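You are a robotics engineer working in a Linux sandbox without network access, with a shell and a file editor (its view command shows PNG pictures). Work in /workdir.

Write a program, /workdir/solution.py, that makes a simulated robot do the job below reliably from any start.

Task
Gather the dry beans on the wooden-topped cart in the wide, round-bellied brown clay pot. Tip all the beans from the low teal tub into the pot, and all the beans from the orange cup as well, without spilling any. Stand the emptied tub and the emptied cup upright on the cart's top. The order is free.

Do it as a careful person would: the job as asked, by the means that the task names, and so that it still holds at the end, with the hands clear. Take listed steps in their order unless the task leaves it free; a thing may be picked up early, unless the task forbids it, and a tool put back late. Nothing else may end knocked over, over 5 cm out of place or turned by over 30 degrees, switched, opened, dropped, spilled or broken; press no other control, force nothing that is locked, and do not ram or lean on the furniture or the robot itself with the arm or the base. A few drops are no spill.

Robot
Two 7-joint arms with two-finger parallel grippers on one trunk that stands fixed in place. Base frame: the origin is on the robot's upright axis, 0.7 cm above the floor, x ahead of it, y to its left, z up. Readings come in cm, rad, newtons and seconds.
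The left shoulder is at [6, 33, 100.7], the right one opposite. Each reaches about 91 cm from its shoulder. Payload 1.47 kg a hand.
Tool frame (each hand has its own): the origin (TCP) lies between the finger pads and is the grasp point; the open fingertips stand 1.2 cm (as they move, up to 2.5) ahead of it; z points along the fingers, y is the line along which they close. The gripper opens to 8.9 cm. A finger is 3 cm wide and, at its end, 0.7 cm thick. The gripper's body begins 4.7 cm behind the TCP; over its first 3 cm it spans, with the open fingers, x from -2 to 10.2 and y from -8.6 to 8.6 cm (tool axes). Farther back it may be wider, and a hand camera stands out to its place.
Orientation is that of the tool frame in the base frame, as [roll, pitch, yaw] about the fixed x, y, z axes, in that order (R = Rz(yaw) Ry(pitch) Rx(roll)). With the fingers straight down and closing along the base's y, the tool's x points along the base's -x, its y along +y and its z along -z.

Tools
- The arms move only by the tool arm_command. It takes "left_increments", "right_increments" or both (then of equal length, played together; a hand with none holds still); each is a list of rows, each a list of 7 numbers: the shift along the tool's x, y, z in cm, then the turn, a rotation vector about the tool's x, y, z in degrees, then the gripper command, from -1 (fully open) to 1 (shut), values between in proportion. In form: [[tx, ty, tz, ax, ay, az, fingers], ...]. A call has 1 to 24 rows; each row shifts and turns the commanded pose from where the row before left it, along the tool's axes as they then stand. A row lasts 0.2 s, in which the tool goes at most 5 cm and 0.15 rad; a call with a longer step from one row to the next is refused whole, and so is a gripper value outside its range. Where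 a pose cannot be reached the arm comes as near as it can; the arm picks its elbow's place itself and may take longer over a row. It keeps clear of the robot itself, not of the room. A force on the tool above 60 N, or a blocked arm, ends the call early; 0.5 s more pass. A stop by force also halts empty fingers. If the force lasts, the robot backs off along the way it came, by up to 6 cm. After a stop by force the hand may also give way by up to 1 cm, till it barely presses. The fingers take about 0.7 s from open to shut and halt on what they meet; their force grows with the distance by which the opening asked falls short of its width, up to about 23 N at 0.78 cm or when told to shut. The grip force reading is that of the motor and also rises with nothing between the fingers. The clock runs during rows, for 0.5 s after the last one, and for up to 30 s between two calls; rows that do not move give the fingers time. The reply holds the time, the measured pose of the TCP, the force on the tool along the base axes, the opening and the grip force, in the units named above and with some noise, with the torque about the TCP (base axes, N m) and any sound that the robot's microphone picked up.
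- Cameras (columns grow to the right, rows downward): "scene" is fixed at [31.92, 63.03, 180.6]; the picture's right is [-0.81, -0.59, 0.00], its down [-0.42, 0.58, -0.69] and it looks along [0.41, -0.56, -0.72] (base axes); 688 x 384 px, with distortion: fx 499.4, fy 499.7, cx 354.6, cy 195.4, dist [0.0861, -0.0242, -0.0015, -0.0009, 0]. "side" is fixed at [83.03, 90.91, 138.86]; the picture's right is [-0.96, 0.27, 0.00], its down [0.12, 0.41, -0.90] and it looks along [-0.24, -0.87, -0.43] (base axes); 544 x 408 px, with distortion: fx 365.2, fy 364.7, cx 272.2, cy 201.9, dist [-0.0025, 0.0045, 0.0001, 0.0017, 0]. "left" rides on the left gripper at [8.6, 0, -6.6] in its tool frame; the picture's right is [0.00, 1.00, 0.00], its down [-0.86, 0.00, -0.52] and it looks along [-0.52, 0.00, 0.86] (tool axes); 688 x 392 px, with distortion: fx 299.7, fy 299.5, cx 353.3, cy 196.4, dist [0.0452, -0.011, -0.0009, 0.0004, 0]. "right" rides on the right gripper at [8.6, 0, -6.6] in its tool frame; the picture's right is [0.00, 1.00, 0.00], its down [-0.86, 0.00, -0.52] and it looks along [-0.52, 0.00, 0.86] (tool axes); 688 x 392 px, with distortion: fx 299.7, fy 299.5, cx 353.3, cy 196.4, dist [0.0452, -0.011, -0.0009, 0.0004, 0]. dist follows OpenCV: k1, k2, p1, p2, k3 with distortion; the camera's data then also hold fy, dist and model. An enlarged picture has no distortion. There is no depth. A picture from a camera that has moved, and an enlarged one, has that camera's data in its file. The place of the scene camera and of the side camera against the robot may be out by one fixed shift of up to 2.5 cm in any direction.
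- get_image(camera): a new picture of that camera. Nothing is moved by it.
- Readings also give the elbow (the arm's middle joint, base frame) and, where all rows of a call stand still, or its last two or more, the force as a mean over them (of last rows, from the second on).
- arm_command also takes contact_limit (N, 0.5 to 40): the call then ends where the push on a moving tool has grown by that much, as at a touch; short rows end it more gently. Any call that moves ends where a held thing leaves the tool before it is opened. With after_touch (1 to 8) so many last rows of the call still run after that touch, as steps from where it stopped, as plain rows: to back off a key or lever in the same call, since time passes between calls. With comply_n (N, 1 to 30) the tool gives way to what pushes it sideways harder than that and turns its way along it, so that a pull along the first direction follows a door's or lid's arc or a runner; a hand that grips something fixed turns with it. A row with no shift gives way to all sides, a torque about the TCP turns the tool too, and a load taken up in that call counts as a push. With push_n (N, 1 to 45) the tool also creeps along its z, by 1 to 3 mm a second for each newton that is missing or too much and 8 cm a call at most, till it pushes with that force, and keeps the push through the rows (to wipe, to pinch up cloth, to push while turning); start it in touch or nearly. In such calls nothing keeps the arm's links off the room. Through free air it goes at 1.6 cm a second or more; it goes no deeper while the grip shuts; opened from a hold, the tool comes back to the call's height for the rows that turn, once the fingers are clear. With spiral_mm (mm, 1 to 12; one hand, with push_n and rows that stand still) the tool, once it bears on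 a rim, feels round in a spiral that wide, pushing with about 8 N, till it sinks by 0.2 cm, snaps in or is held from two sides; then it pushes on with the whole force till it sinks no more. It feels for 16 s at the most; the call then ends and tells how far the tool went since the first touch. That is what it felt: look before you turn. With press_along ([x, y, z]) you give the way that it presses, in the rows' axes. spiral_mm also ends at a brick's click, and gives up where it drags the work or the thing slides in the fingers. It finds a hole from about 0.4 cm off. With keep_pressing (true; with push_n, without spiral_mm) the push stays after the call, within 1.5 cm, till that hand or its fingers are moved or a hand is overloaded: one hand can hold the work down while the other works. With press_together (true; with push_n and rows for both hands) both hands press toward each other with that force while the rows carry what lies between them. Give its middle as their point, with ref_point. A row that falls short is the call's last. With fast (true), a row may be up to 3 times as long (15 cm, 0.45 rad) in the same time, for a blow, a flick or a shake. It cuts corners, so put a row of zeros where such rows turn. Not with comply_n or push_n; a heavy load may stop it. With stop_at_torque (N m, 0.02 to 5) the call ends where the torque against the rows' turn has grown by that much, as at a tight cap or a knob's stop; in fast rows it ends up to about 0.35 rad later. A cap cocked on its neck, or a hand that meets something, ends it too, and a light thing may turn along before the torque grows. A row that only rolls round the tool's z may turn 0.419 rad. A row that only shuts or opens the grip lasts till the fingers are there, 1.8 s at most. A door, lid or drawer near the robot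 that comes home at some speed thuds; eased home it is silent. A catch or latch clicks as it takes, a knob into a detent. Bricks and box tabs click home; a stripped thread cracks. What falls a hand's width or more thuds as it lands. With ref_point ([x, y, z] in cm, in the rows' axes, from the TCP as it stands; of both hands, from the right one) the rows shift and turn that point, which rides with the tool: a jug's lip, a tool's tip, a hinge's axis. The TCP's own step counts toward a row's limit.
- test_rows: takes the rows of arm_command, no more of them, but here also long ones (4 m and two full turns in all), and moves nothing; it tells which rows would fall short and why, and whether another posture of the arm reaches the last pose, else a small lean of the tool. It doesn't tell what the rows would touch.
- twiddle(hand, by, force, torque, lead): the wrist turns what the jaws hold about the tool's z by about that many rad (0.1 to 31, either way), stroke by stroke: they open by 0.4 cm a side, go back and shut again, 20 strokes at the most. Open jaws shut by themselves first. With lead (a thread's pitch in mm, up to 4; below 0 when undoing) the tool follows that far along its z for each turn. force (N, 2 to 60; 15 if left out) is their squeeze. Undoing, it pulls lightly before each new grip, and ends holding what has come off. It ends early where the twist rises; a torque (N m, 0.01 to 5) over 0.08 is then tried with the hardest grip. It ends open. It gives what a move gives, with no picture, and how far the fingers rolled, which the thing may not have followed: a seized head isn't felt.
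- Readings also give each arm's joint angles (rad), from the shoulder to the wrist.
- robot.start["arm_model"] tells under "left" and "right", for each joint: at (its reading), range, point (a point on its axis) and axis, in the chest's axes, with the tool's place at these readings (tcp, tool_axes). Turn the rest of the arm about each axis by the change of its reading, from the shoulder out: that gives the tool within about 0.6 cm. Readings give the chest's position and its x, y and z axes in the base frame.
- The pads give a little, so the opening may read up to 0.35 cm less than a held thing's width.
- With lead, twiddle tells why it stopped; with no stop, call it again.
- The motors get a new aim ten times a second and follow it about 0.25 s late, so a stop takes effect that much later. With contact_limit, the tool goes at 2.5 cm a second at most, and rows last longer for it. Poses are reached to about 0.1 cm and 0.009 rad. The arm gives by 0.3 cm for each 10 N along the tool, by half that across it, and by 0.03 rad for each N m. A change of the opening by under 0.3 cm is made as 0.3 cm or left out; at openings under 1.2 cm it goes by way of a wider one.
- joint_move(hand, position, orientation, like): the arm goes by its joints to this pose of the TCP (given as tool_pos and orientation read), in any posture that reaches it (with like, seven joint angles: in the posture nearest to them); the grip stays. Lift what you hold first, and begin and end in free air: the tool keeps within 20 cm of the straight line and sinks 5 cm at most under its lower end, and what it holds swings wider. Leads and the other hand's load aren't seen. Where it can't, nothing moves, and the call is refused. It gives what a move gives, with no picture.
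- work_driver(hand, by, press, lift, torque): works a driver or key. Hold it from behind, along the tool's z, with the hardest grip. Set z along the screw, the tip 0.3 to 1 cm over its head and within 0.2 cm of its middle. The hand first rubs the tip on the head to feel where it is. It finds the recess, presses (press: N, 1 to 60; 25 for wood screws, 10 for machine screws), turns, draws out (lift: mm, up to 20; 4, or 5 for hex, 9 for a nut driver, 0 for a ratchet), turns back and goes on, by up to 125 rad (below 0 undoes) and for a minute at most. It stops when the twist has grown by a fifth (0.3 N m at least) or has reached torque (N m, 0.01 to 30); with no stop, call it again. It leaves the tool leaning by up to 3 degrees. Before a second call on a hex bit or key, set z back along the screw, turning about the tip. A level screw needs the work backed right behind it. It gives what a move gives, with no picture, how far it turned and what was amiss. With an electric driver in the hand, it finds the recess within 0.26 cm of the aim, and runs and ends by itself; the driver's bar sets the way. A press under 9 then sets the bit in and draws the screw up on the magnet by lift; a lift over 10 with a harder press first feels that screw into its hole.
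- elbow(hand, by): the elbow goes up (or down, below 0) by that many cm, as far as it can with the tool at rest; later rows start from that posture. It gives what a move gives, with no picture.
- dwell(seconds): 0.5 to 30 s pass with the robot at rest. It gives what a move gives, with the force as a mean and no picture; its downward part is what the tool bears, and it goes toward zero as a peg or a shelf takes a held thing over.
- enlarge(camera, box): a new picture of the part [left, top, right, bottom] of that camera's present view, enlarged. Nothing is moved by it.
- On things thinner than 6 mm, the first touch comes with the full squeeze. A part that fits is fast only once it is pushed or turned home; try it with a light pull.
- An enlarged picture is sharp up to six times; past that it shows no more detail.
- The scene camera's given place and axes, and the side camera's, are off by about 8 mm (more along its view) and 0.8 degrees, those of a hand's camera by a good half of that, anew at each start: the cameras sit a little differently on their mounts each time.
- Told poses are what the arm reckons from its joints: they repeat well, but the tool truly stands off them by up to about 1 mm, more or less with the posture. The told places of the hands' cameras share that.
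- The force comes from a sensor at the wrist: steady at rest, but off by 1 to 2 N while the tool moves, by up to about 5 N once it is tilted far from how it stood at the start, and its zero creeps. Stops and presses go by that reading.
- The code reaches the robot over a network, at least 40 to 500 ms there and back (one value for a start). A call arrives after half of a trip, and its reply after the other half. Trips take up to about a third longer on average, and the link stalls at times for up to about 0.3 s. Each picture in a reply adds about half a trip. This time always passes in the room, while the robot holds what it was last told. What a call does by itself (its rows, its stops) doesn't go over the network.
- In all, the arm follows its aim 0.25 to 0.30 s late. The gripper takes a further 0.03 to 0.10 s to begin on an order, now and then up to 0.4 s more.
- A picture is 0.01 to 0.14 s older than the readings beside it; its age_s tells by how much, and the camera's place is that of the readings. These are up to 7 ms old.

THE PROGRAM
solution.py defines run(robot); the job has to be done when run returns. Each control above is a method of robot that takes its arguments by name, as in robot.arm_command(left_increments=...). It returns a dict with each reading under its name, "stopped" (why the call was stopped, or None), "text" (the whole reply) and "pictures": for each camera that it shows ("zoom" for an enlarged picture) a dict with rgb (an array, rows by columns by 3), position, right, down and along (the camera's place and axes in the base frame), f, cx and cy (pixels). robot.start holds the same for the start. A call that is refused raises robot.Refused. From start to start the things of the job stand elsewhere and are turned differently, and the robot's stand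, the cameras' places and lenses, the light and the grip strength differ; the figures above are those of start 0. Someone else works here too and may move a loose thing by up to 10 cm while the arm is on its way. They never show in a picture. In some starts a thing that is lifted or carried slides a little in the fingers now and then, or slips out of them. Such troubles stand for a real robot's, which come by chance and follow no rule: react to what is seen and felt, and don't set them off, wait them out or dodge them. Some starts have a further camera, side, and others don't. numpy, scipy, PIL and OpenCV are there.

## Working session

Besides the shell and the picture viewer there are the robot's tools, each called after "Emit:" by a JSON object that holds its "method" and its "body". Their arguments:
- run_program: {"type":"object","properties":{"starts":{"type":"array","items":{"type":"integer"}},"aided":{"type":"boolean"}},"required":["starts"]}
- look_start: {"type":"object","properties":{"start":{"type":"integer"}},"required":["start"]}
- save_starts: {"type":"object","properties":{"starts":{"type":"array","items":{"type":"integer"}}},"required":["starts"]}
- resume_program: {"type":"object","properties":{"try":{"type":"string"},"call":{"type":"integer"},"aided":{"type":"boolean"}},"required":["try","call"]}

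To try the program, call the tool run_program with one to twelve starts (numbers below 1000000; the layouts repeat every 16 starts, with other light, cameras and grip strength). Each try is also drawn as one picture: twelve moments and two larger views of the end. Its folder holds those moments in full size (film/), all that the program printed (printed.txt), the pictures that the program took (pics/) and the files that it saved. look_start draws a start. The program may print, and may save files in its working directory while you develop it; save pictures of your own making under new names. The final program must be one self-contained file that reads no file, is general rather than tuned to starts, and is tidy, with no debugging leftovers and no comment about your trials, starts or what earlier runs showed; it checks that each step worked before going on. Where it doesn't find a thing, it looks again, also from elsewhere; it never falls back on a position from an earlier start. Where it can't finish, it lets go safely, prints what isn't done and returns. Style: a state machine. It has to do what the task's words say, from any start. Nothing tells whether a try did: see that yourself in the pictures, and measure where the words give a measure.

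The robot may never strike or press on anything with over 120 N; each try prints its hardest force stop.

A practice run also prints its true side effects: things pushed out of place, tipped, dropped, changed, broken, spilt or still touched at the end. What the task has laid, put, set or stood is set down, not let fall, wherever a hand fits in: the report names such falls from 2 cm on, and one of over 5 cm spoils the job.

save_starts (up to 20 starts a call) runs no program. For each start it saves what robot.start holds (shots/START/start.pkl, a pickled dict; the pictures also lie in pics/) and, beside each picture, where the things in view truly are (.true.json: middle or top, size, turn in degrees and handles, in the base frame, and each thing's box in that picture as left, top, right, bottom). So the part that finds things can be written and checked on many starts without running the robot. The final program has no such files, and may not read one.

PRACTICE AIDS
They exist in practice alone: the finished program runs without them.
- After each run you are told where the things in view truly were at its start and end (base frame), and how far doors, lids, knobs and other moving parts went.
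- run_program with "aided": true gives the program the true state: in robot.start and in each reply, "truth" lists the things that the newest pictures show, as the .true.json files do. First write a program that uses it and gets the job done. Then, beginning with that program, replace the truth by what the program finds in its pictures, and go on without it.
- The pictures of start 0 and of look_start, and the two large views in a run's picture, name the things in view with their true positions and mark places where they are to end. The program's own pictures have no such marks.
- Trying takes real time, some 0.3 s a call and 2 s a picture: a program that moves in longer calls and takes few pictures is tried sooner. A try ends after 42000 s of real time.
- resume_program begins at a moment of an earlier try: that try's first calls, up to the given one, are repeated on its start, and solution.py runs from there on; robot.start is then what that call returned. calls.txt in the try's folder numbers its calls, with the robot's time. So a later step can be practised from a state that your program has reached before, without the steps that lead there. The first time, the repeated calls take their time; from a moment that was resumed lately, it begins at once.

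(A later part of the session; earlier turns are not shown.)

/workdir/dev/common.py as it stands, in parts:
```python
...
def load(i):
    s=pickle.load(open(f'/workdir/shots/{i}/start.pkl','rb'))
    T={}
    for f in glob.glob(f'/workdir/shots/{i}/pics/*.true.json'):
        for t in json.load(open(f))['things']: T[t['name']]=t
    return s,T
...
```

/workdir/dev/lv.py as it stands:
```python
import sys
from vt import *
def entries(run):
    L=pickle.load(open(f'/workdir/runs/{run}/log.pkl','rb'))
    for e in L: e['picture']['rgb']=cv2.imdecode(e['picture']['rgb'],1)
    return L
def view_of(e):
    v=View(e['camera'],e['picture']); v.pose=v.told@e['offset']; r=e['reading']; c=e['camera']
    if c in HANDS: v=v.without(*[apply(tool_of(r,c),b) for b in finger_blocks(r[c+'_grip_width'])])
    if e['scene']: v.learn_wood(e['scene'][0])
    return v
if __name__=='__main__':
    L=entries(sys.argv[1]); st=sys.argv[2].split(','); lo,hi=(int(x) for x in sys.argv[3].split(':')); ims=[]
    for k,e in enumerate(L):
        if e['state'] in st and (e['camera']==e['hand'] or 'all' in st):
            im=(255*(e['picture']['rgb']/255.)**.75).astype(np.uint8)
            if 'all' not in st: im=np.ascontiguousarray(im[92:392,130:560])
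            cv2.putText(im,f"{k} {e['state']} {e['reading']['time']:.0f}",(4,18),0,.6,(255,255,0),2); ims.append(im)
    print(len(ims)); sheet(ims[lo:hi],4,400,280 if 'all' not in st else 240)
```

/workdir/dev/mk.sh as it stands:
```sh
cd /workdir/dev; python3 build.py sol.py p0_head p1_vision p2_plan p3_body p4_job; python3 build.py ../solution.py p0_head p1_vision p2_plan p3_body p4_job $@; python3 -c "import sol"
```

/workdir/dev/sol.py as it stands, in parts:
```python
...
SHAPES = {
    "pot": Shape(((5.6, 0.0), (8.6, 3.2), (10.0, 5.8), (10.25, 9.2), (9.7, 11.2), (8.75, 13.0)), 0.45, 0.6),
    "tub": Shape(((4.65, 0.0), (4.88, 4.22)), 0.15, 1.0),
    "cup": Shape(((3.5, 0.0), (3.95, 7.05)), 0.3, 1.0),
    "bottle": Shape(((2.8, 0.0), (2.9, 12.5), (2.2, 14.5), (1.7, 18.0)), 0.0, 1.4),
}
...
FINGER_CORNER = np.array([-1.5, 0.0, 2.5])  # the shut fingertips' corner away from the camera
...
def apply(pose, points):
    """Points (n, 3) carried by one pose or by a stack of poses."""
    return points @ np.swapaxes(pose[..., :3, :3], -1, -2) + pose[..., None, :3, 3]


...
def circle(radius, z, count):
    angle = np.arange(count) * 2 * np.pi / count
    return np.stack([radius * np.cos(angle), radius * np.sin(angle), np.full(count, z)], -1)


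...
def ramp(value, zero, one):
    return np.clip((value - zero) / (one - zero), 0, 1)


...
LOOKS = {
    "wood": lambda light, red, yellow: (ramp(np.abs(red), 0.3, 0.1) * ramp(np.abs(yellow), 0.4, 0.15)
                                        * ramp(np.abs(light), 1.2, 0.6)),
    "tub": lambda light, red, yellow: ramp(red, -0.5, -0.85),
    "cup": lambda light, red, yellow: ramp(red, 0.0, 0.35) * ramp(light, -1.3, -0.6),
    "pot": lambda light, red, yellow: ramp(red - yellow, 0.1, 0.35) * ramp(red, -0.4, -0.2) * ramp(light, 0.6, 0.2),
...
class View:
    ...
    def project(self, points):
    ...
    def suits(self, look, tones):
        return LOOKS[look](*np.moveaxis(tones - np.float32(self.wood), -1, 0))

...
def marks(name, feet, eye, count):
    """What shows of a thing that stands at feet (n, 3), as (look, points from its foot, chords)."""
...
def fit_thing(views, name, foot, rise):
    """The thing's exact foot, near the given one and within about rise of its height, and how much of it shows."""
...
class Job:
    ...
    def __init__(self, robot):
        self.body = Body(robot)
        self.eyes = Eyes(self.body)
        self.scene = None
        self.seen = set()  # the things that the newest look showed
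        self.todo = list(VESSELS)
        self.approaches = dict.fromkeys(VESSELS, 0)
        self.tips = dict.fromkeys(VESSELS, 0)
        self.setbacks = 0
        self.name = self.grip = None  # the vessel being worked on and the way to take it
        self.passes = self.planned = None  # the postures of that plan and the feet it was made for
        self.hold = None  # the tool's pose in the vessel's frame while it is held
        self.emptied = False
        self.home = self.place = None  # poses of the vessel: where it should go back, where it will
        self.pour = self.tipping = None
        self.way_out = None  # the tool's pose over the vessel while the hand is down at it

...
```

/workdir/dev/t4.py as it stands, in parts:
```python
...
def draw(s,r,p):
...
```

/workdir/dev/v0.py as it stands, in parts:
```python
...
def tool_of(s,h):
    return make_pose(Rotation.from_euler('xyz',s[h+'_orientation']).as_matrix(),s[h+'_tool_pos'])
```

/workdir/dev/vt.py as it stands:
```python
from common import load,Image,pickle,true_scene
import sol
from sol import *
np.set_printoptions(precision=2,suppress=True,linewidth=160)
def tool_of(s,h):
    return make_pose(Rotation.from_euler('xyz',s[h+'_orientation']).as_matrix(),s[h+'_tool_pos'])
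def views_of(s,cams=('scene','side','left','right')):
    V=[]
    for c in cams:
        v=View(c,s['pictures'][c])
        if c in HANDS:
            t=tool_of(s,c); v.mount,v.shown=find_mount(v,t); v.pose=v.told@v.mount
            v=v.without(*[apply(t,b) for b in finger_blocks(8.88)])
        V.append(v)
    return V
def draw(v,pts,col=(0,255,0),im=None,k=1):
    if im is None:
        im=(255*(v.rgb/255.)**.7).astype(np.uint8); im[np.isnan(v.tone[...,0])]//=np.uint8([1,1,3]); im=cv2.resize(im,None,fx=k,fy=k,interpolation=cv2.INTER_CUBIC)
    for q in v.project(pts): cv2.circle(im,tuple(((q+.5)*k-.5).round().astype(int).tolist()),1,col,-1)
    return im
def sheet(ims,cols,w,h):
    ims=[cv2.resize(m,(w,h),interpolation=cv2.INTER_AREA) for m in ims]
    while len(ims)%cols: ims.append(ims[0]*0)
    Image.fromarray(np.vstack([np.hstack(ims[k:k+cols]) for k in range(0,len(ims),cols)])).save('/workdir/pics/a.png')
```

View /workdir/pics/a.png

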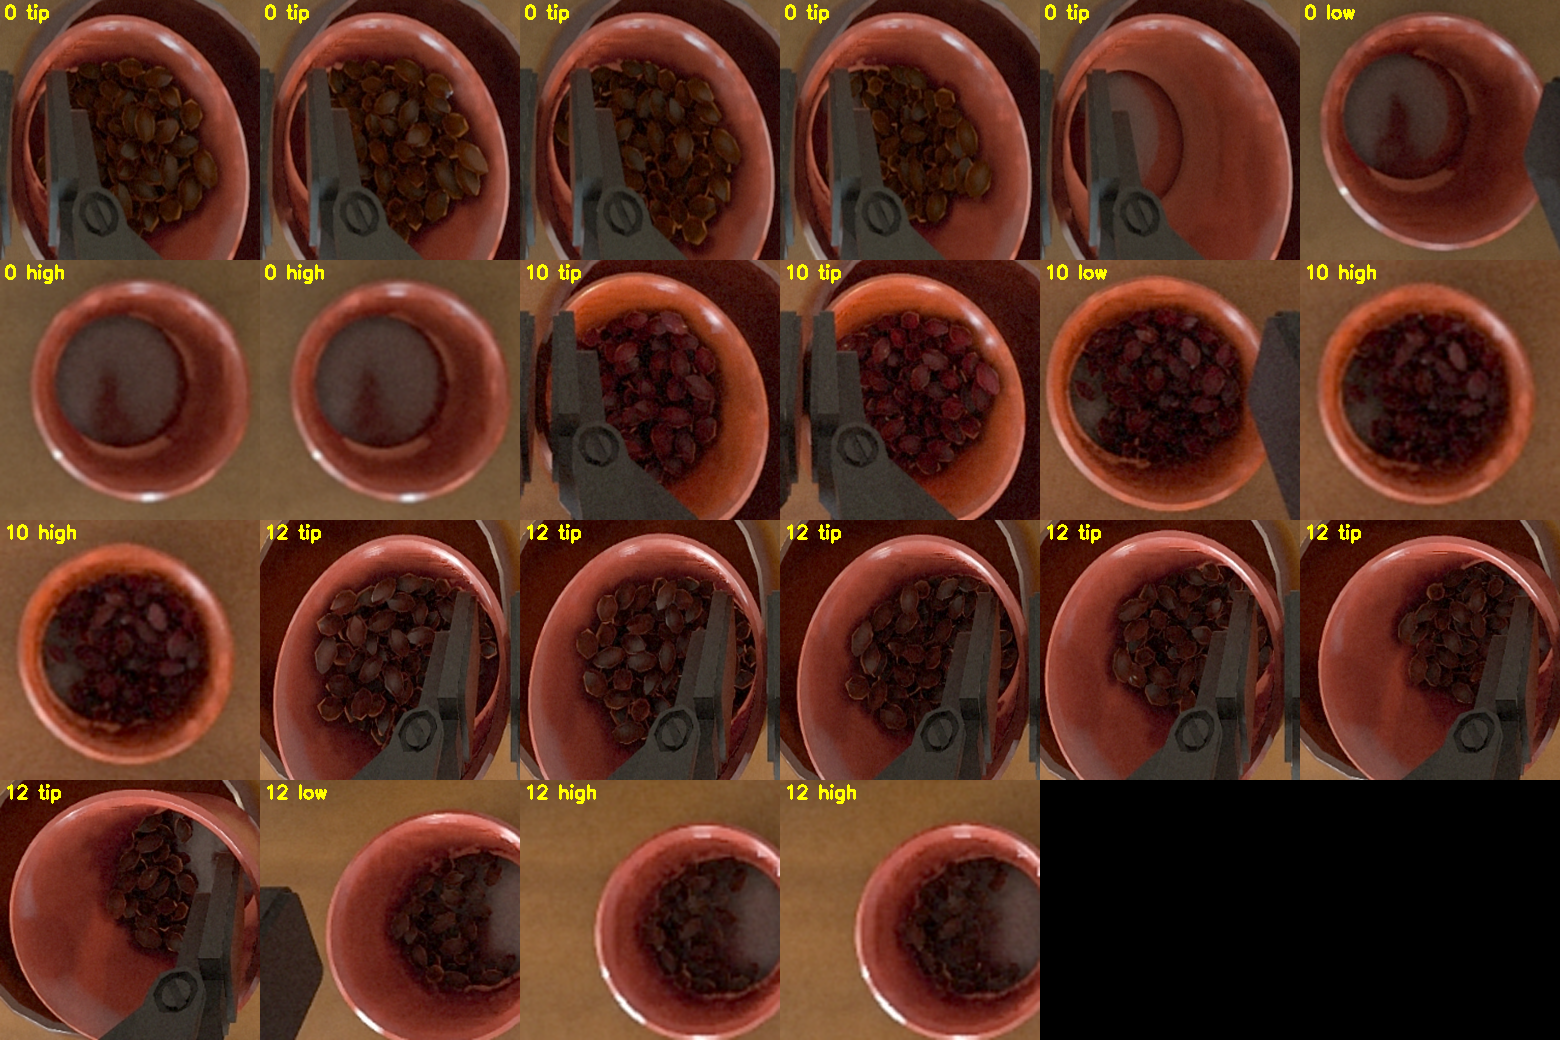

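```bash
cd /workdir/dev; cat > d3.py <<'EOF'
from lv import *
N={'tub':'small tub','cup':'bean cup'}
first=True
for run in ('012_start0','012_start10','012_start12','012_start15'):
    print(run)
    for e in entries(run):
        if e['hold'] is not None and e['camera']==e['hand']:
            t=[x for x in e['truth'] if x['name']==N[e['name']]]
            if not t: continue
            t=t[0]
            if first and e['state']=='go_back' and '12_start12' in run: print(t); first=False
            T=tool_of(e['reading'],e['hand']); h=T[:3,2].copy(); h[2]=0; h/=np.linalg.norm(h); F=np.array([h,np.cross([0,0,1],h),[0,0,1]])
            c=F@(np.array(t['centre'])-apply(T,FINGER_CORNER[None])[0])
            print(' ',e['name'],e['state'],round(e['reading']['time']),'w',e['reading'][e['hand']+'_grip_width'],'c',c,{k:v for k,v in t.items() if k not in('name','centre','box','size')})
EOF
python3 d3.py | cut -c1-260
```

```text
012_start0
  tub pinch 30 w 0.8 c [ 0.2  -4.3   0.15] {'yaw': -175.0, 'tilt': 0, 'foot_top_z': [85.0, 89.3]}
  tub carry 34 w 0.8 c [ 0.24 -4.38  0.24] {'yaw': -174.0, 'tilt': 0, 'foot_top_z': [100.5, 104.8]}
  tub carry 39 w 0.8 c [ 0.29 -4.38  0.21] {'yaw': 172.0, 'tilt': 0, 'foot_top_z': [100.5, 104.8]}
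  tub tip 52 w 0.8 c [ 0.18 -4.32  0.23] {'yaw': 172.0, 'tilt': 0, 'foot_top_z': [100.5, 104.8]}
  tub tip 63 w 0.8 c [ 0.17 -4.34  0.12] {'yaw': 172.0, 'tilt': 0, 'foot_top_z': [100.5, 104.8]}
  tub tip 74 w 0.8 c [ 0.22 -4.34  0.18] {'yaw': 172.0, 'tilt': 0, 'foot_top_z': [100.6, 105.0]}
  tub tip 85 w 0.8 c [ 0.23 -4.25  0.09] {'yaw': 172.0, 'tilt': 0, 'foot_top_z': [100.5, 104.8]}
  tub tip 97 w 0.8 c [ 0.26 -4.37  0.29] {'yaw': 172.0, 'tilt': 1, 'foot_top_z': [100.5, 104.9]}
  tub go_back 97 w 0.8 c [ 0.26 -4.37  0.29] {'yaw': 172.0, 'tilt': 1, 'foot_top_z': [100.5, 104.8]}
  tub go_back 101 w 0.8 c [ 0.37 -4.32  0.13] {'yaw': -174.0, 'tilt': 1, 'foot_top_z': [100.5, 105.0]}
  cup pinch 145 w 1.25 c [-0.12 -3.03 -0.72] {'yaw': -8.0, 'tilt': 0, 'foot_top_z': [85.0, 92.1]}
  cup carry 150 w 1.2 c [-0.09 -3.06 -0.71] {'yaw': -8.0, 'tilt': 1, 'foot_top_z': [100.6, 107.7]}
  cup carry 152 w 1.2 c [-0.13 -3.07 -0.67] {'yaw': -29.0, 'tilt': 0, 'foot_top_z': [100.4, 107.6]}
  cup tip 164 w 1.2 c [-0.19 -3.01 -0.72] {'yaw': -29.0, 'tilt': 1, 'foot_top_z': [100.4, 107.6]}
  cup tip 175 w 1.2 c [-0.18 -2.99 -0.71] {'yaw': -28.0, 'tilt': 1, 'foot_top_z': [100.4, 107.5]}
  cup tip 186 w 1.2 c [-0.17 -3.01 -0.69] {'yaw': -28.0, 'tilt': 1, 'foot_top_z': [100.3, 107.5]}
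  cup tip 197 w 1.2 c [-0.06 -3.06 -0.72] {'yaw': -28.0, 'tilt': 0, 'foot_top_z': [100.3, 107.4]}
  cup tip 209 w 1.2 c [-0.1  -3.08 -0.69] {'yaw': -29.0, 'tilt': 0, 'foot_top_z': [100.3, 107.4]}
  cup go_back 209 w 1.2 c [-0.1  -3.08 -0.69] {'yaw': -29.0, 'tilt': 0, 'foot_top_z': [100.3, 107.4]}
  cup go_back 212 w 1.2 c [-0.1  -2.95 -0.57] {'yaw': -8.0, 'tilt': 1, 'foot_top_z': [100.3, 107.5]}
012_start10
  cup pinch 34 w 1.25 c [-0.64 -3.18 -1.12] {'yaw': 97.0, 'tilt': 1, 'foot_top_z': [86.6, 93.7]}
  cup carry 38 w 0.64 c [-0.42 -3.5  -2.23] {'yaw': 97.0, 'tilt': 1, 'foot_top_z': [101.4, 108.6]}
  cup carry 41 w 0.64 c [-0.51 -3.55 -2.2 ] {'yaw': 92.0, 'tilt': 1, 'foot_top_z': [101.9, 109.2]}
  cup tip 54 w 0.64 c [-0.5  -3.45 -2.19] {'yaw': 93.0, 'tilt': 1, 'foot_top_z': [101.8, 109.0]}
  cup tip 65 w 0.43 c [-0.3  -3.54 -2.68] {'yaw': 93.0, 'tilt': 2, 'foot_top_z': [101.2, 108.5]}
  cup go_back 65 w 0.43 c [-0.28 -3.64 -2.68] {'yaw': 93.0, 'tilt': 1, 'foot_top_z': [101.3, 108.5]}
  cup go_back 69 w 0.43 c [-0.24 -3.67 -2.7 ] {'yaw': 98.0, 'tilt': 1, 'foot_top_z': [101.8, 108.9]}
  tub pinch 115 w 0.84 c [-0.53 -4.3   0.19] {'yaw': 4.0, 'tilt': 1, 'foot_top_z': [86.6, 91.0]}
  tub carry 119 w 0.84 c [-0.59 -4.34  0.25] {'yaw': 4.0, 'tilt': 1, 'foot_top_z': [102.0, 106.3]}
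  tub carry 124 w 0.84 c [-0.53 -4.39  0.21] {'yaw': 69.0, 'tilt': 1, 'foot_top_z': [102.1, 106.5]}
  tub tip 136 w 0.55 c [-0.01 -4.62 -0.29] {'yaw': 71.0, 'tilt': 5, 'foot_top_z': [101.0, 106.3]}
  tub tip 147 w 0.52 c [ 0.02 -4.63 -0.35] {'yaw': 70.0, 'tilt': 5, 'foot_top_z': [101.8, 106.9]}
  tub tip 159 w 0.52 c [-0.02 -4.63 -0.32] {'yaw': 71.0, 'tilt': 5, 'foot_top_z': [101.7, 106.9]}
  tub tip 170 w 0.43 c [ 0.09 -4.73 -0.51] {'yaw': 70.0, 'tilt': 6, 'foot_top_z': [101.6, 106.9]}
  tub tip 181 w 0.35 c [ 0.   -4.61 -1.02] {'yaw': 68.0, 'tilt': 4, 'foot_top_z': [101.3, 106.5]}
  tub go_back 181 w 0.35 c [ 0.   -4.61 -1.02] {'yaw': 68.0, 'tilt': 4, 'foot_top_z': [101.3, 106.5]}
  tub go_back 186 w 0.32 c [ 0.01 -4.6  -1.57] {'yaw': 3.0, 'tilt': 3, 'foot_top_z': [101.5, 106.5]}
012_start12
  tub pinch 49 w 0.76 c [-1.03 -4.37 -0.23] {'yaw': 172.0, 'tilt': 0, 'foot_top_z': [85.4, 89.7]}
  tub carry 55 w 0.76 c [-0.92 -4.38 -0.17] {'yaw': 172.0, 'tilt': 0, 'foot_top_z': [100.9, 105.2]}
  tub carry 63 w 0.76 c [-0.98 -4.34 -0.3 ] {'yaw': 170.0, 'tilt': 0, 'foot_top_z': [100.9, 105.2]}
  tub tip 78 w 0.76 c [-0.96 -4.37 -0.38] {'yaw': 170.0, 'tilt': 0, 'foot_top_z': [101.0, 105.3]}
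  tub tip 90 w 0.72 c [-1.02 -4.29 -0.27] {'yaw': 170.0, 'tilt': 1, 'foot_top_z': [101.0, 105.4]}
  tub tip 102 w 0.55 c [-0.27 -4.56 -0.5 ] {'yaw': 176.0, 'tilt': 8, 'foot_top_z': [99.9, 106.0]}
  tub tip 115 w 0.48 c [-0.13 -4.43 -0.83] {'yaw': 179.0, 'tilt': 9, 'foot_top_z': [100.0, 106.4]}
  tub tip 127 w 0.4 c [ 0.04 -4.45 -0.91] {'yaw': -178.0, 'tilt': 11, 'foot_top_z': [99.9, 106.8]}
{'name': 'small tub', 'centre': [76.4, 21.2, 103.3], 'size': [9.8, 9.8, 4.2], 'yaw': -178.0, 'tilt': 11, 'foot_top_z': [99.9, 106.7]}
  tub go_back 127 w 0.4 c [ 0.04 -4.45 -0.91] {'yaw': -178.0, 'tilt': 11, 'foot_top_z': [99.9, 106.7]}
  tub go_back 137 w 0.32 c [ 0.37 -4.55 -1.08] {'yaw': -173.0, 'tilt': 14, 'foot_top_z': [99.6, 107.0]}
  cup pinch 198 w 1.32 c [-0.09  3.14 -0.33] {'yaw': 172.0, 'tilt': 0, 'foot_top_z': [85.4, 92.5]}
  cup carry 203 w 1.32 c [ 0.    3.13 -0.38] {'yaw': 173.0, 'tilt': 1, 'foot_top_z': [101.3, 108.4]}
  cup carry 208 w 1.32 c [ 0.    3.12 -0.33] {'yaw': 173.0, 'tilt': 0, 'foot_top_z': [101.1, 108.2]}
  cup tip 223 w 1.32 c [-0.02  3.13 -0.46] {'yaw': 173.0, 'tilt': 0, 'foot_top_z': [100.5, 107.5]}
  cup tip 236 w 1.32 c [-0.01  3.08 -0.36] {'yaw': 173.0, 'tilt': 0, 'foot_top_z': [100.3, 107.4]}
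  cup tip 249 w 1.24 c [ 0.22  3.07 -0.61] {'yaw': 174.0, 'tilt': 6, 'foot_top_z': [99.9, 107.8]}
  cup tip 261 w 1.12 c [ 0.6   3.16 -0.55] {'yaw': 176.0, 'tilt': 10, 'foot_top_z': [100.0, 108.4]}
  cup tip 273 w 1.0 c [ 0.93  3.24 -0.76] {'yaw': 176.0, 'tilt': 14, 'foot_top_z': [100.2, 109.1]}
  cup tip 286 w 0.92 c [ 1.35  3.25 -0.61] {'yaw': 174.0, 'tilt': 19, 'foot_top_z': [100.6, 110.1]}
  cup go_back 286 w 0.92 c [ 1.35  3.25 -0.71] {'yaw': 174.0, 'tilt': 19, 'foot_top_z': [100.5, 110.1]}
  cup go_back 292 w 0.92 c [ 1.41  3.26 -0.72] {'yaw': 174.0, 'tilt': 20, 'foot_top_z': [101.1, 110.6]}
012_start15
  tub pinch 39 w 0.75 c [ 0.18 -4.36  0.12] {'yaw': -82.0, 'tilt': 1, 'foot_top_z': [85.4, 89.7]}
  tub carry 44 w 0.75 c [ 0.25 -4.35  0.14] {'yaw': -82.0, 'tilt': 1, 'foot_top_z': [100.8, 105.3]}
  tub carry 50 w 0.51 c [-0.03 -4.45 -0.54] {'yaw': -88.0, 'tilt': 2, 'foot_top_z': [100.2, 104.9]}
  tub tip 64 w 0.39 c [-0.05 -4.54 -0.76] {'yaw': -86.0, 'tilt': 2, 'foot_top_z': [100.5, 105.2]}
  tub tip 76 w 0.33 c [ 0.04 -4.56 -1.03] {'yaw': -85.0, 'tilt': 1, 'foot_top_z': [100.5, 104.9]}
  tub go_back 76 w 0.33 c [ 0.04 -4.56 -1.03] {'yaw': -85.0, 'tilt': 1, 'foot_top_z': [100.5, 104.9]}
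  tub go_back 85 w 0.27 c [ 0.26 -4.39 -1.49] {'yaw': -79.0, 'tilt': 2, 'foot_top_z': [100.4, 105.2]}
```

```bash
cd /workdir; ls runs/011_start7; cat dev/x_grip.py; for r in 7 8 40; do echo == $r; cat runs/011_start$r/*log*.txt 2>/dev/null | cut -c1-200 | grep -n -i -B3 -A1 -E "left the|lost" | head -24; done
```

```text
calls.txt
film.png
log.pkl
log.txt
printed.txt
solution.py


import pickle
def across(p,d,b):
    return shift(b,0,7.05-d)@tool_attitude(0,p)
def run(robot):
    np.set_printoptions(precision=2,suppress=True,linewidth=200); out=[]; LOG=[]
    B=Body(robot); T={t['name']:t for t in robot.start['truth']}
    t=T['white cart top']; cart=shift(*t['top'])@turn('z',np.radians(t['yaw'])); top=t['top'][2]
    N={'pot':'clay pot','tub':'small tub','cup':'bean cup'}
    sc=Scene(cart,{n:np.array([*T[k]['centre'][:2],top]) for n,k in N.items()}); h='left'; foot=sc.feet['cup']
    B.swing(B.space('right',sc),plan_lookouts(B.space('right',sc),B.joints('right'),sc.feet['tub'],B.arms[h].balls(B.arms[h].postures((shift(*foot+[0,0,15])@tool_attitude(0,.7))[None],0.)[0]))[:4])
    hd=bearing(foot-B.arms[h].shoulder)
    def truth():
        r=robot.get_image(camera=h); LOG.append(r['pictures'][h]['rgb']); return [t for t in r['truth'] if t['name']=='bean cup'][0]
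    first=True
    for kind,p,d in [('pinch',37,2.07),('across',37,2.0),('pinch',45,3.1),('pinch',37,1.6),('across',45,2.0),('pinch',45,2.0),('pinch',37,2.07),('across',30,1.7)]:
        PINCH_DEPTH['cup']=d; hold=pinch('cup',p*DEG,1) if kind=='pinch' else across(p*DEG,d,-.2); op=3.4 if kind=='pinch' else 8.9
        down=shift(*foot)@turn('z',hd)@hold; B.set_fingers(h,op)
        if first: B.swing(B.space(h,sc),B.arms[h].postures(raised(down,10)[None],0.)[0]); first=False
        B.move(h,[raised(down,10),raised(down,5)]); s=B.play(h,[down],contact_limit=4); B.set_fingers(h,0)
        def rel():
            t=truth(); return (apply(np.linalg.inv(B.tool(h)@np.linalg.inv(hold)),np.array([t['centre']]))[0]-[0,0,3.52]).round(1).tolist(),t['tilt']
        line_=f"{kind} {p} {d} t{B.reading['time']:.0f} {'TOUCH' if s else ''} F{B.reading[h+'_finger_force']} {rel()} w {B.opening(h)}"
        s=B.play(h,line(down,raised(down,4),1)); line_+=f" |{B.opening(h)}"
        if s: line_+=' LOST'
        else:
            for k in range(10):
                s=B.play(h,line(B.tool(h),shift(-5*(k%2==0),0,6)@down,1.3)); line_+=f" {B.opening(h)}"
                if s: line_+=' LOST'; break
            line_+=f" {rel()}"
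            if not s: B.play(h,[raised(down,2.5)]); B.play(h,line(B.tool(h),raised(down,-1),.3),contact_limit=3)
        B.set_fingers(h,op); B.move(h,[raised(B.tool(h),10)]); t=truth(); foot=np.r_[t['centre'][:2],top]; out.append(line_)
        if t['tilt']>5: break
    open('log.txt','w').write('\n'.join(out)+'\n'); pickle.dump(LOG,open('log.pkl','wb'))
== 7
1:pinch 37 2.07 t17  F28.2 ([0.0, 0.2, -0.1], 0) w 0.86 |0.86 0.0 LOST ([-0.1, 1.8, -6.1], 0)
2-across 37 2.0 t31  F27.7 ([0.1, 0.0, -0.0], 0) w 7.7 |7.7 7.7 7.7 7.7 7.7 7.7 7.7 7.7 7.7 7.7 7.7 ([0.1, 0.1, 0.0], 0)
== 8
5-across 45 2.0 t163  F23.6 ([0.1, 0.1, -0.0], 0) w 7.72 |7.72 7.72 7.72 7.72 7.72 7.72 7.72 7.72 7.72 7.72 7.72 ([0.0, 0.1, 0.0], 0)
6-pinch 45 2.0 t199  F23.7 ([-0.1, 0.2, 0.0], 0) w 0.81 |0.81 0.81 0.81 0.81 0.81 0.81 0.81 0.81 0.81 0.81 0.81 ([-0.1, 0.2, -0.0], 1)
7-pinch 37 2.07 t235  F24.1 ([0.1, 0.2, -0.1], 0) w 0.81 |0.81 0.81 0.81 0.81 0.81 0.81 0.56 0.4 0.4 0.4 0.4 ([0.3, 0.0, -1.2], 2)
8:across 30 1.7 t270  F24.0 ([0.0, 0.1, -0.0], 0) w 7.75 |4.65 LOST
== 40
1-pinch 37 2.07 t15  F27.8 ([0.0, 0.1, 0.1], 0) w 0.99 |0.99 0.99 0.99 0.99 0.72 0.72 0.72 0.72 0.72 0.72 0.72 ([0.1, -0.1, -0.5], 1)
2-across 37 2.0 t47  F28.1 ([0.0, -0.0, 0.1], 0) w 7.8 |7.8 7.8 7.8 7.8 7.8 7.8 7.8 7.8 7.8 7.8 7.8 ([-0.0, -0.0, 0.1], 0)
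3-pinch 45 3.1 t76  F28.0 ([0.1, 0.2, -0.1], 0) w 1.19 |1.19 1.19 1.04 1.04 1.04 1.04 1.04 1.04 1.04 1.04 1.04 ([0.3, 0.2, -0.2], 3)
4:pinch 37 1.6 t106  F27.6 ([-0.1, 0.1, 0.0], 0) w 0.72 |0.72 0.0 LOST ([2.1, 2.1, -5.5], 0)
5-across 45 2.0 t120  F27.5 ([0.0, 0.1, -0.0], 0) w 7.77 |7.77 7.77 7.77 7.77 7.77 7.77 7.71 7.71 7.71 7.71 7.71 ([-0.4, -0.0, 0.3], 4)
```

```bash
cd /workdir/dev; cat > d4.py <<'EOF'
from lv import *
L=entries('012_start15')
e=[e for e in L if e['state']=='approach' and e['name']=='cup' and e['camera']=='left'][0]
v=view_of(e); t=[x for x in e['truth'] if x['name']=='bean cup'][0]; f=np.r_[t['centre'][:2],t['foot_top_z'][0]]
g,sh=fit_thing([v],'cup',f+[0.29,-0.08,0.29],1.0); print(g-f,sh)
im=draw(v,marks('cup',f[None],v.eye,32)[0][1][0]+f,k=3); im=draw(v,marks('cup',g[None],v.eye,32)[0][1][0]+g,(0,0,255),im,3)
s=cv2.resize(np.uint8(255*np.nan_to_num(v.suits('cup',v.tone))),None,fx=3,fy=3)[...,None].repeat(3,2)
p=(v.project(f+[0,0,7])*3).astype(int); c=lambda m:m[p[1]-250:p[1]+250,p[0]-300:p[0]+300]
Image.fromarray(np.hstack([c(im),c(s)])).save('/workdir/pics/a.png')
EOF
python3 d4.py
```

```text
[-0.07  0.02 -2.05] 0.48692739046550937
```

View /workdir/pics/a.png

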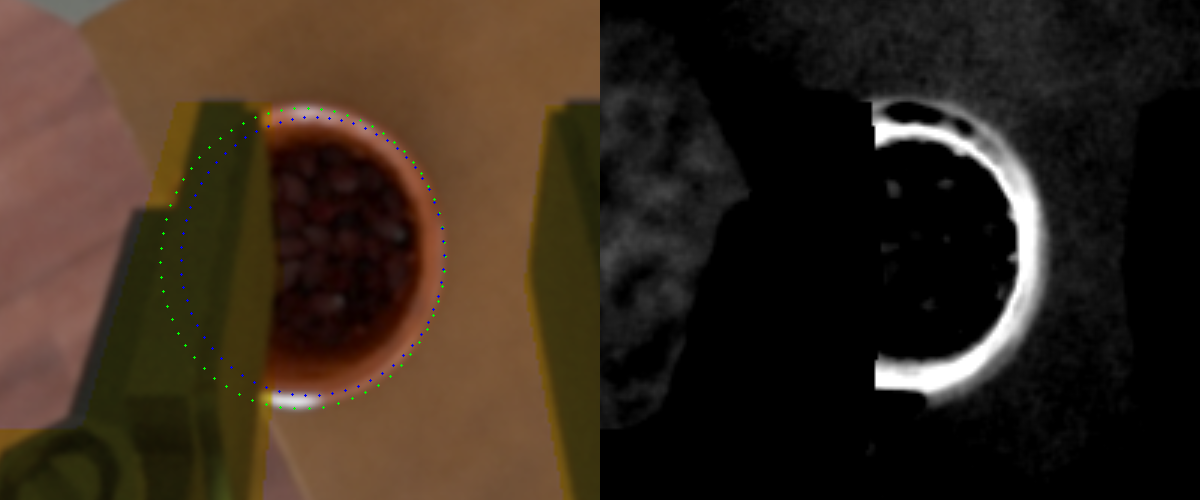

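```bash
cd /workdir/dev; df -h /workdir | tail -1; cat > d5.py <<'EOF'
from lv import *
ims=[]
for run in ('012_start0','012_start10','012_start12','012_start15'):
    for e in entries(run):
        if e['state'] in('pinch',) and e['camera']==e['hand'] and e['name']=='tub':
            v=view_of(e); t=[x for x in e['truth'] if x['name']=='small tub'][0]; f=np.r_[t['centre'][:2],t['foot_top_z'][0]]
            im=cv2.resize((255*(e['picture']['rgb']/255.)**.6).astype(np.uint8),None,fx=2,fy=2,interpolation=cv2.INTER_CUBIC)
            for z,c in((1.0,(255,255,0)),(2.0,(255,0,255))): im=draw(v,f+circle(4.55,z,40),c,im,2)
            p=2*v.project(f+circle(4.9,4.2,16)); lo=np.maximum(p.min(0)-10,0).astype(int); hi=(p.max(0)+10).astype(int)
            ims.append(im[lo[1]:hi[1],lo[0]:hi[0]])
sheet(ims,4,400,400)
EOF
python3 d5.py; cat c3.py | head -20; sh mk.sh x_log; time python3 t7.py $(seq 0 15)
```

```text
/dev/vda        252G  2.2G   79G   3% /
from vt import *
import time,sys,os
from multiprocessing import Pool
N={'pot':'clay pot','tub':'small tub','cup':'bean cup','bottle':'baby lotion bottle'}
def prep(i,cams):
    f=f'/tmp/prep_{i}_{len(cams)}.pkl'
    s,T=load(i); V=views_of(s,cams)
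    if os.path.exists(f): c0=pickle.load(open(f,'rb'))
    else: c0=guess_cart(V); pickle.dump(c0,open(f,'wb'))
    for v in V: v.learn_wood(c0)
    c,q=fit_cart(V,c0); return s,T,V,c
def one(i):
    cv2.setNumThreads(1)
    s,T,V,c=prep(i,sys.argv[1].split(',')); sc=Scene(c); o={}
    tc=true_scene(sol,i,T)
    if tc is not None:
        d=np.linalg.inv(tc.cart)@c
        if np.abs(d[:3,3]).max()>1.3: print('CART',i,d[:3,3])
    for n in SHAPES:
        t0=time.time(); f,sv=spot(V,n,sc); g,m=fit_thing([v for v,x in zip(V,sv) if x>.1] or V,n,f,.4); sc.feet[n]=g
 0 | tub r6.8/45 L77 gap 38 [ 41.  33. 124.] 3.0s | cup l6.1/37 L54 gap 17 [ 48. -25. 121.] 3.1s
 1 | tub r7.1/45 L77 gap 34 [ 39.  34. 121.] 3.2s | cup l6.8/54 r6.4/45 L80 gap 27 [ 28. -39. 125.] 5.2s
 2 | tub r7.0/45 L77 gap 28 [ 31.  42. 126.] 3.0s | cup l6.2/45 r6.3/45 L77 gap 21 [ 31.  42. 126.] 6.2s
 3 | tub l5.4/37 r6.7/30 L77 gap 44 [ 32.  43. 125.] 4.6s | cup l6.3/45 r6.3/45 L77 gap 22 [ 32.  43. 125.] 5.2s
 4 | tub r7.3/54 L72 gap 40 [ 27.  38. 133.] 2.3s | cup l5.9/30 r6.8/54 L72 gap 32 [ 27.  38. 133.] 4.3s
 5 | tub r7.1/45 L74 gap 40 [ 30.  40. 133.] 2.9s | cup l5.4/24 L67 gap 38 [ 44. -37. 123.] 1.9s
 6 | tub l6.2/45 r7.3/54 L73 gap 28 [ 29.  39. 126.] 4.1s | cup l6.1/37 r6.5/45 L73 gap 35 [ 29.  39. 126.] 4.9s
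 7 | tub r3.8/45 L76 gap 33 [ 40.  33. 132.] 1.2s | cup l3.8/24 r6.6/45 L76 gap 21 [ 40.  33. 132.] 4.2s
 8 | tub r3.9/24 L77 gap 18 [ 40.  34. 124.] 1.7s | cup l6.3/45 L85 gap 44 [ 40. -33. 125.] 2.3s
 9 | tub r7.1/45 L74 gap 36 [ 30.  40. 126.] 2.9s | cup l5.8/24 r6.6/45 L74 gap 34 [ 30.  40. 126.] 4.5s
10 | tub r5.8/37 L77 gap 34 [ 35.  20. 125.] 2.7s | cup l6.1/37 L10 gap 21 [ 41. -24. 124.] 2.6s
11 | tub r5.8/37 L72 gap 39 [ 17.  41. 134.] 1.9s | cup l5.9/37 r6.6/45 L72 gap 32 [ 17.  41. 134.] 3.9s
12 | tub l6.4/37 r5.5/30 L19 gap 14 [ 30. -25. 132.] 4.2s | cup l6.5/45 r5.7/24 L19 gap 16 [ 45. -21. 130.] 4.4s
13 | tub r7.2/54 L65 gap 29 [ 28.  26. 134.] 2.9s | cup r6.0/45 L65 gap 44 [ 28.  26. 134.] 3.1s
14 | tub l4.9/37 r7.3/54 L75 gap 21 [ 28.  39. 123.] 3.7s | cup l6.7/54 r6.6/54 L83 gap 19 [ 37. -33. 127.] 5.5s
15 | tub r7.0/45 L76 gap 37 [ 33.  18. 123.] 2.7s | cup l6.4/45 L63 gap 27 [ 47. -25. 120.] 3.0s
real	0m59.750s
user	1m47.875s
sys	0m2.467s
```

View /workdir/pics/a.png

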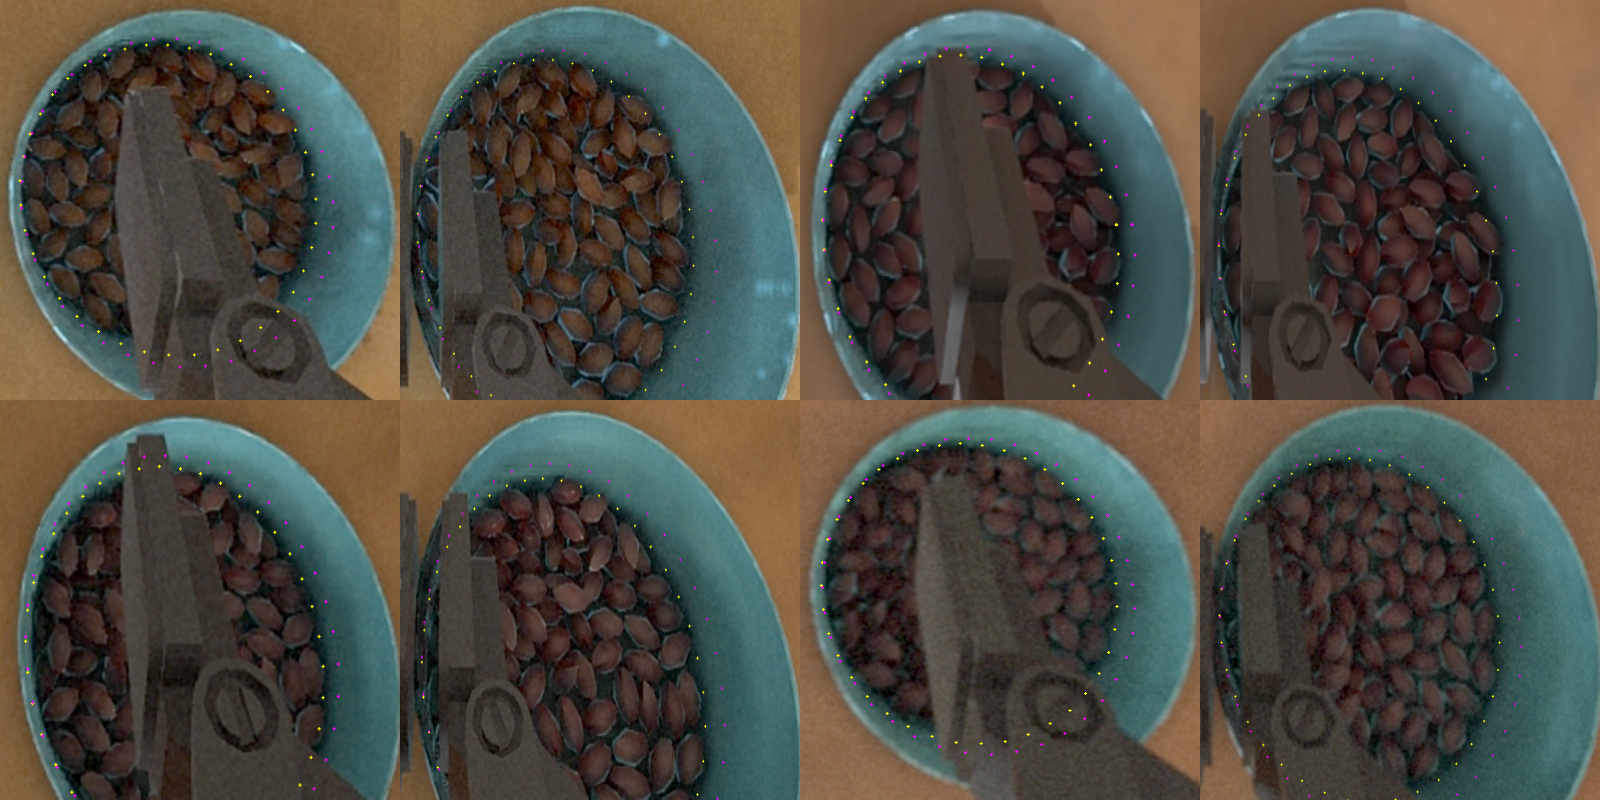

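```bash
cd /workdir/dev; cat > ds.py <<'EOF'
"""close-up data set from logs"""
from lv import *
import glob,os
N={'tub':'small tub','cup':'bean cup'}
def data(pat='0[1-9][0-9]_*'):
    D=[]
    for f in sorted(glob.glob(f'/workdir/runs/{pat}/log.pkl')):
        run=f.split('/')[-2]
        if run.startswith('011'): continue
        c=f'/tmp/ds_{run}.pkl'
        if not os.path.exists(c):
            out=[]; last=None
            for e in entries(run):
                if e['camera']==e['hand'] and e['truth'] and e['state'] not in('finish','search','survey'):
                    t=[x for x in e['truth'] if x['name']==N[e['name']]]
                    key=(round(e['reading']['time']))
                    if t and key!=last and not(run=='012_start15' and key>140): e['t']=t[0]; e['run']=run; out.append(e); last=key
            pickle.dump(out,open(c,'wb'))
        D+=pickle.load(open(c,'rb'))
    for e in D: e['foot']=np.array(e['t']['centre'])-[0,0,SHAPES[e['name']].height/2]
    return D
def evaluate(D,show=.6):
    R={}; rnd=np.random.default_rng(0)
    for e in D:
        if e['t']['tilt']>4: continue
        v=view_of(e); k=(e['name'],'hold' if e['hold'] is not None else e['state'])
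        for _ in range(2):
            g,sh=fit_thing([v],e['name'],e['foot']+rnd.normal(0,.35,3),1.0); d=g-e['foot']; R.setdefault(k,[]).append(np.r_[d,sh])
            if np.abs(d).max()>show: print('   ',e['run'],k,e['reading']['time'],d,round(sh,2))
    for k,r in sorted(R.items()):
        r=np.array(r); print(k,len(r),'mean',r.mean(0),'sd',r.std(0)[:3],'max',np.abs(r[:,:3]).max(0),'minshown',r[:,3].min().round(2))
if __name__=='__main__':
    evaluate(data(*sys.argv[1:]))
EOF
cat > d6.py <<'EOF'
from ds import *
D=data(); evaluate(D)
c,t=LOOKS['cup'],LOOKS['tub']
print('glint'); LOOKS['cup']=lambda l,r,y:np.maximum(c(l,r,y),ramp(l,.1,.35)); evaluate([e for e in D if e['name']=='cup'])
print('ry'); LOOKS['cup']=lambda l,r,y:np.maximum(c(l,r,y),ramp(l,-.3,.1)*ramp(r-y,.05,.25)); evaluate([e for e in D if e['name']=='cup'])
EOF
python3 d6.py
```

```text
    012_start10 ('cup', 'approach') 21.4 [ 0.17 -0.01 -0.62] 0.54
    012_start10 ('tub', 'recover') 217.2 [ 0.96  0.36 -0.27] 0.0
    012_start15 ('cup', 'approach') 129.1 [-0.08  0.03 -2.12] 0.49
    012_start15 ('cup', 'approach') 129.1 [-0.08  0.04 -2.12] 0.5
('cup', 'approach') 8 mean [ 0.04 -0.07 -0.91  0.55] sd [0.11 0.08 0.7 ] max [0.17 0.17 2.12] minshown 0.49
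('cup', 'high') 6 mean [ 0.05 -0.14  0.13  0.92] sd [0.08 0.06 0.23] max [0.11 0.19 0.43] minshown 0.87
('cup', 'hold') 40 mean [ 0.01 -0.07  0.04  0.5 ] sd [0.09 0.16 0.23] max [0.24 0.5  0.52] minshown 0.43
('cup', 'low') 6 mean [ 0.03 -0.08  0.07  0.7 ] sd [0.06 0.06 0.14] max [0.13 0.13 0.29] minshown 0.58
('cup', 'pinch') 8 mean [ 0.02  0.07 -0.17  0.58] sd [0.25 0.14 0.23] max [0.42 0.23 0.47] minshown 0.41
('tub', 'approach') 8 mean [ 0.02 -0.07  0.19  0.75] sd [0.16 0.09 0.2 ] max [0.25 0.17 0.42] minshown 0.61
('tub', 'high') 8 mean [-0.01  0.03  0.42  0.96] sd [0.14 0.01 0.11] max [0.25 0.05 0.58] minshown 0.89
('tub', 'hold') 50 mean [-0.02  0.01  0.12  0.54] sd [0.08 0.09 0.13] max [0.19 0.22 0.38] minshown 0.5
('tub', 'low') 8 mean [-0.04  0.05  0.25  0.62] sd [0.13 0.04 0.05] max [0.25 0.09 0.32] minshown 0.53
('tub', 'pinch') 8 mean [-0.02  0.02  0.18  0.74] sd [0.11 0.04 0.06] max [0.2  0.08 0.27] minshown 0.65
('tub', 'recover') 2 mean [ 0.25  0.01 -0.14  0.  ] sd [0.72 0.35 0.13] max [0.96 0.36 0.27] minshown 0.0
glint
('cup', 'approach') 8 mean [-0.02 -0.04  0.11  0.55] sd [0.1  0.09 0.1 ] max [0.2  0.19 0.21] minshown 0.52
('cup', 'high') 6 mean [-0.05 -0.03  0.33  0.99] sd [0.1  0.05 0.13] max [0.18 0.1  0.49] minshown 0.98
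('cup', 'hold') 40 mean [ 0.   -0.02  0.19  0.53] sd [0.06 0.09 0.07] max [0.11 0.23 0.33] minshown 0.42
('cup', 'low') 6 mean [-0.03  0.01  0.23  0.82] sd [0.07 0.08 0.11] max [0.12 0.1  0.36] minshown 0.78
('cup', 'pinch') 8 mean [ 0.   -0.    0.21  0.62] sd [0.09 0.09 0.1 ] max [0.15 0.14 0.37] minshown 0.49
ry
('cup', 'approach') 8 mean [-0.02 -0.04  0.13  0.56] sd [0.1  0.08 0.13] max [0.2  0.16 0.27] minshown 0.51
('cup', 'high') 6 mean [-0.05 -0.03  0.34  0.99] sd [0.1  0.05 0.13] max [0.18 0.1  0.48] minshown 0.98
('cup', 'hold') 40 mean [ 0.   -0.02  0.2   0.53] sd [0.06 0.09 0.07] max [0.11 0.24 0.35] minshown 0.41
('cup', 'low') 6 mean [-0.03  0.01  0.24  0.82] sd [0.07 0.08 0.11] max [0.12 0.1  0.37] minshown 0.78
('cup', 'pinch') 8 mean [0.   0.01 0.21 0.63] sd [0.08 0.1  0.11] max [0.15 0.14 0.36] minshown 0.5
```

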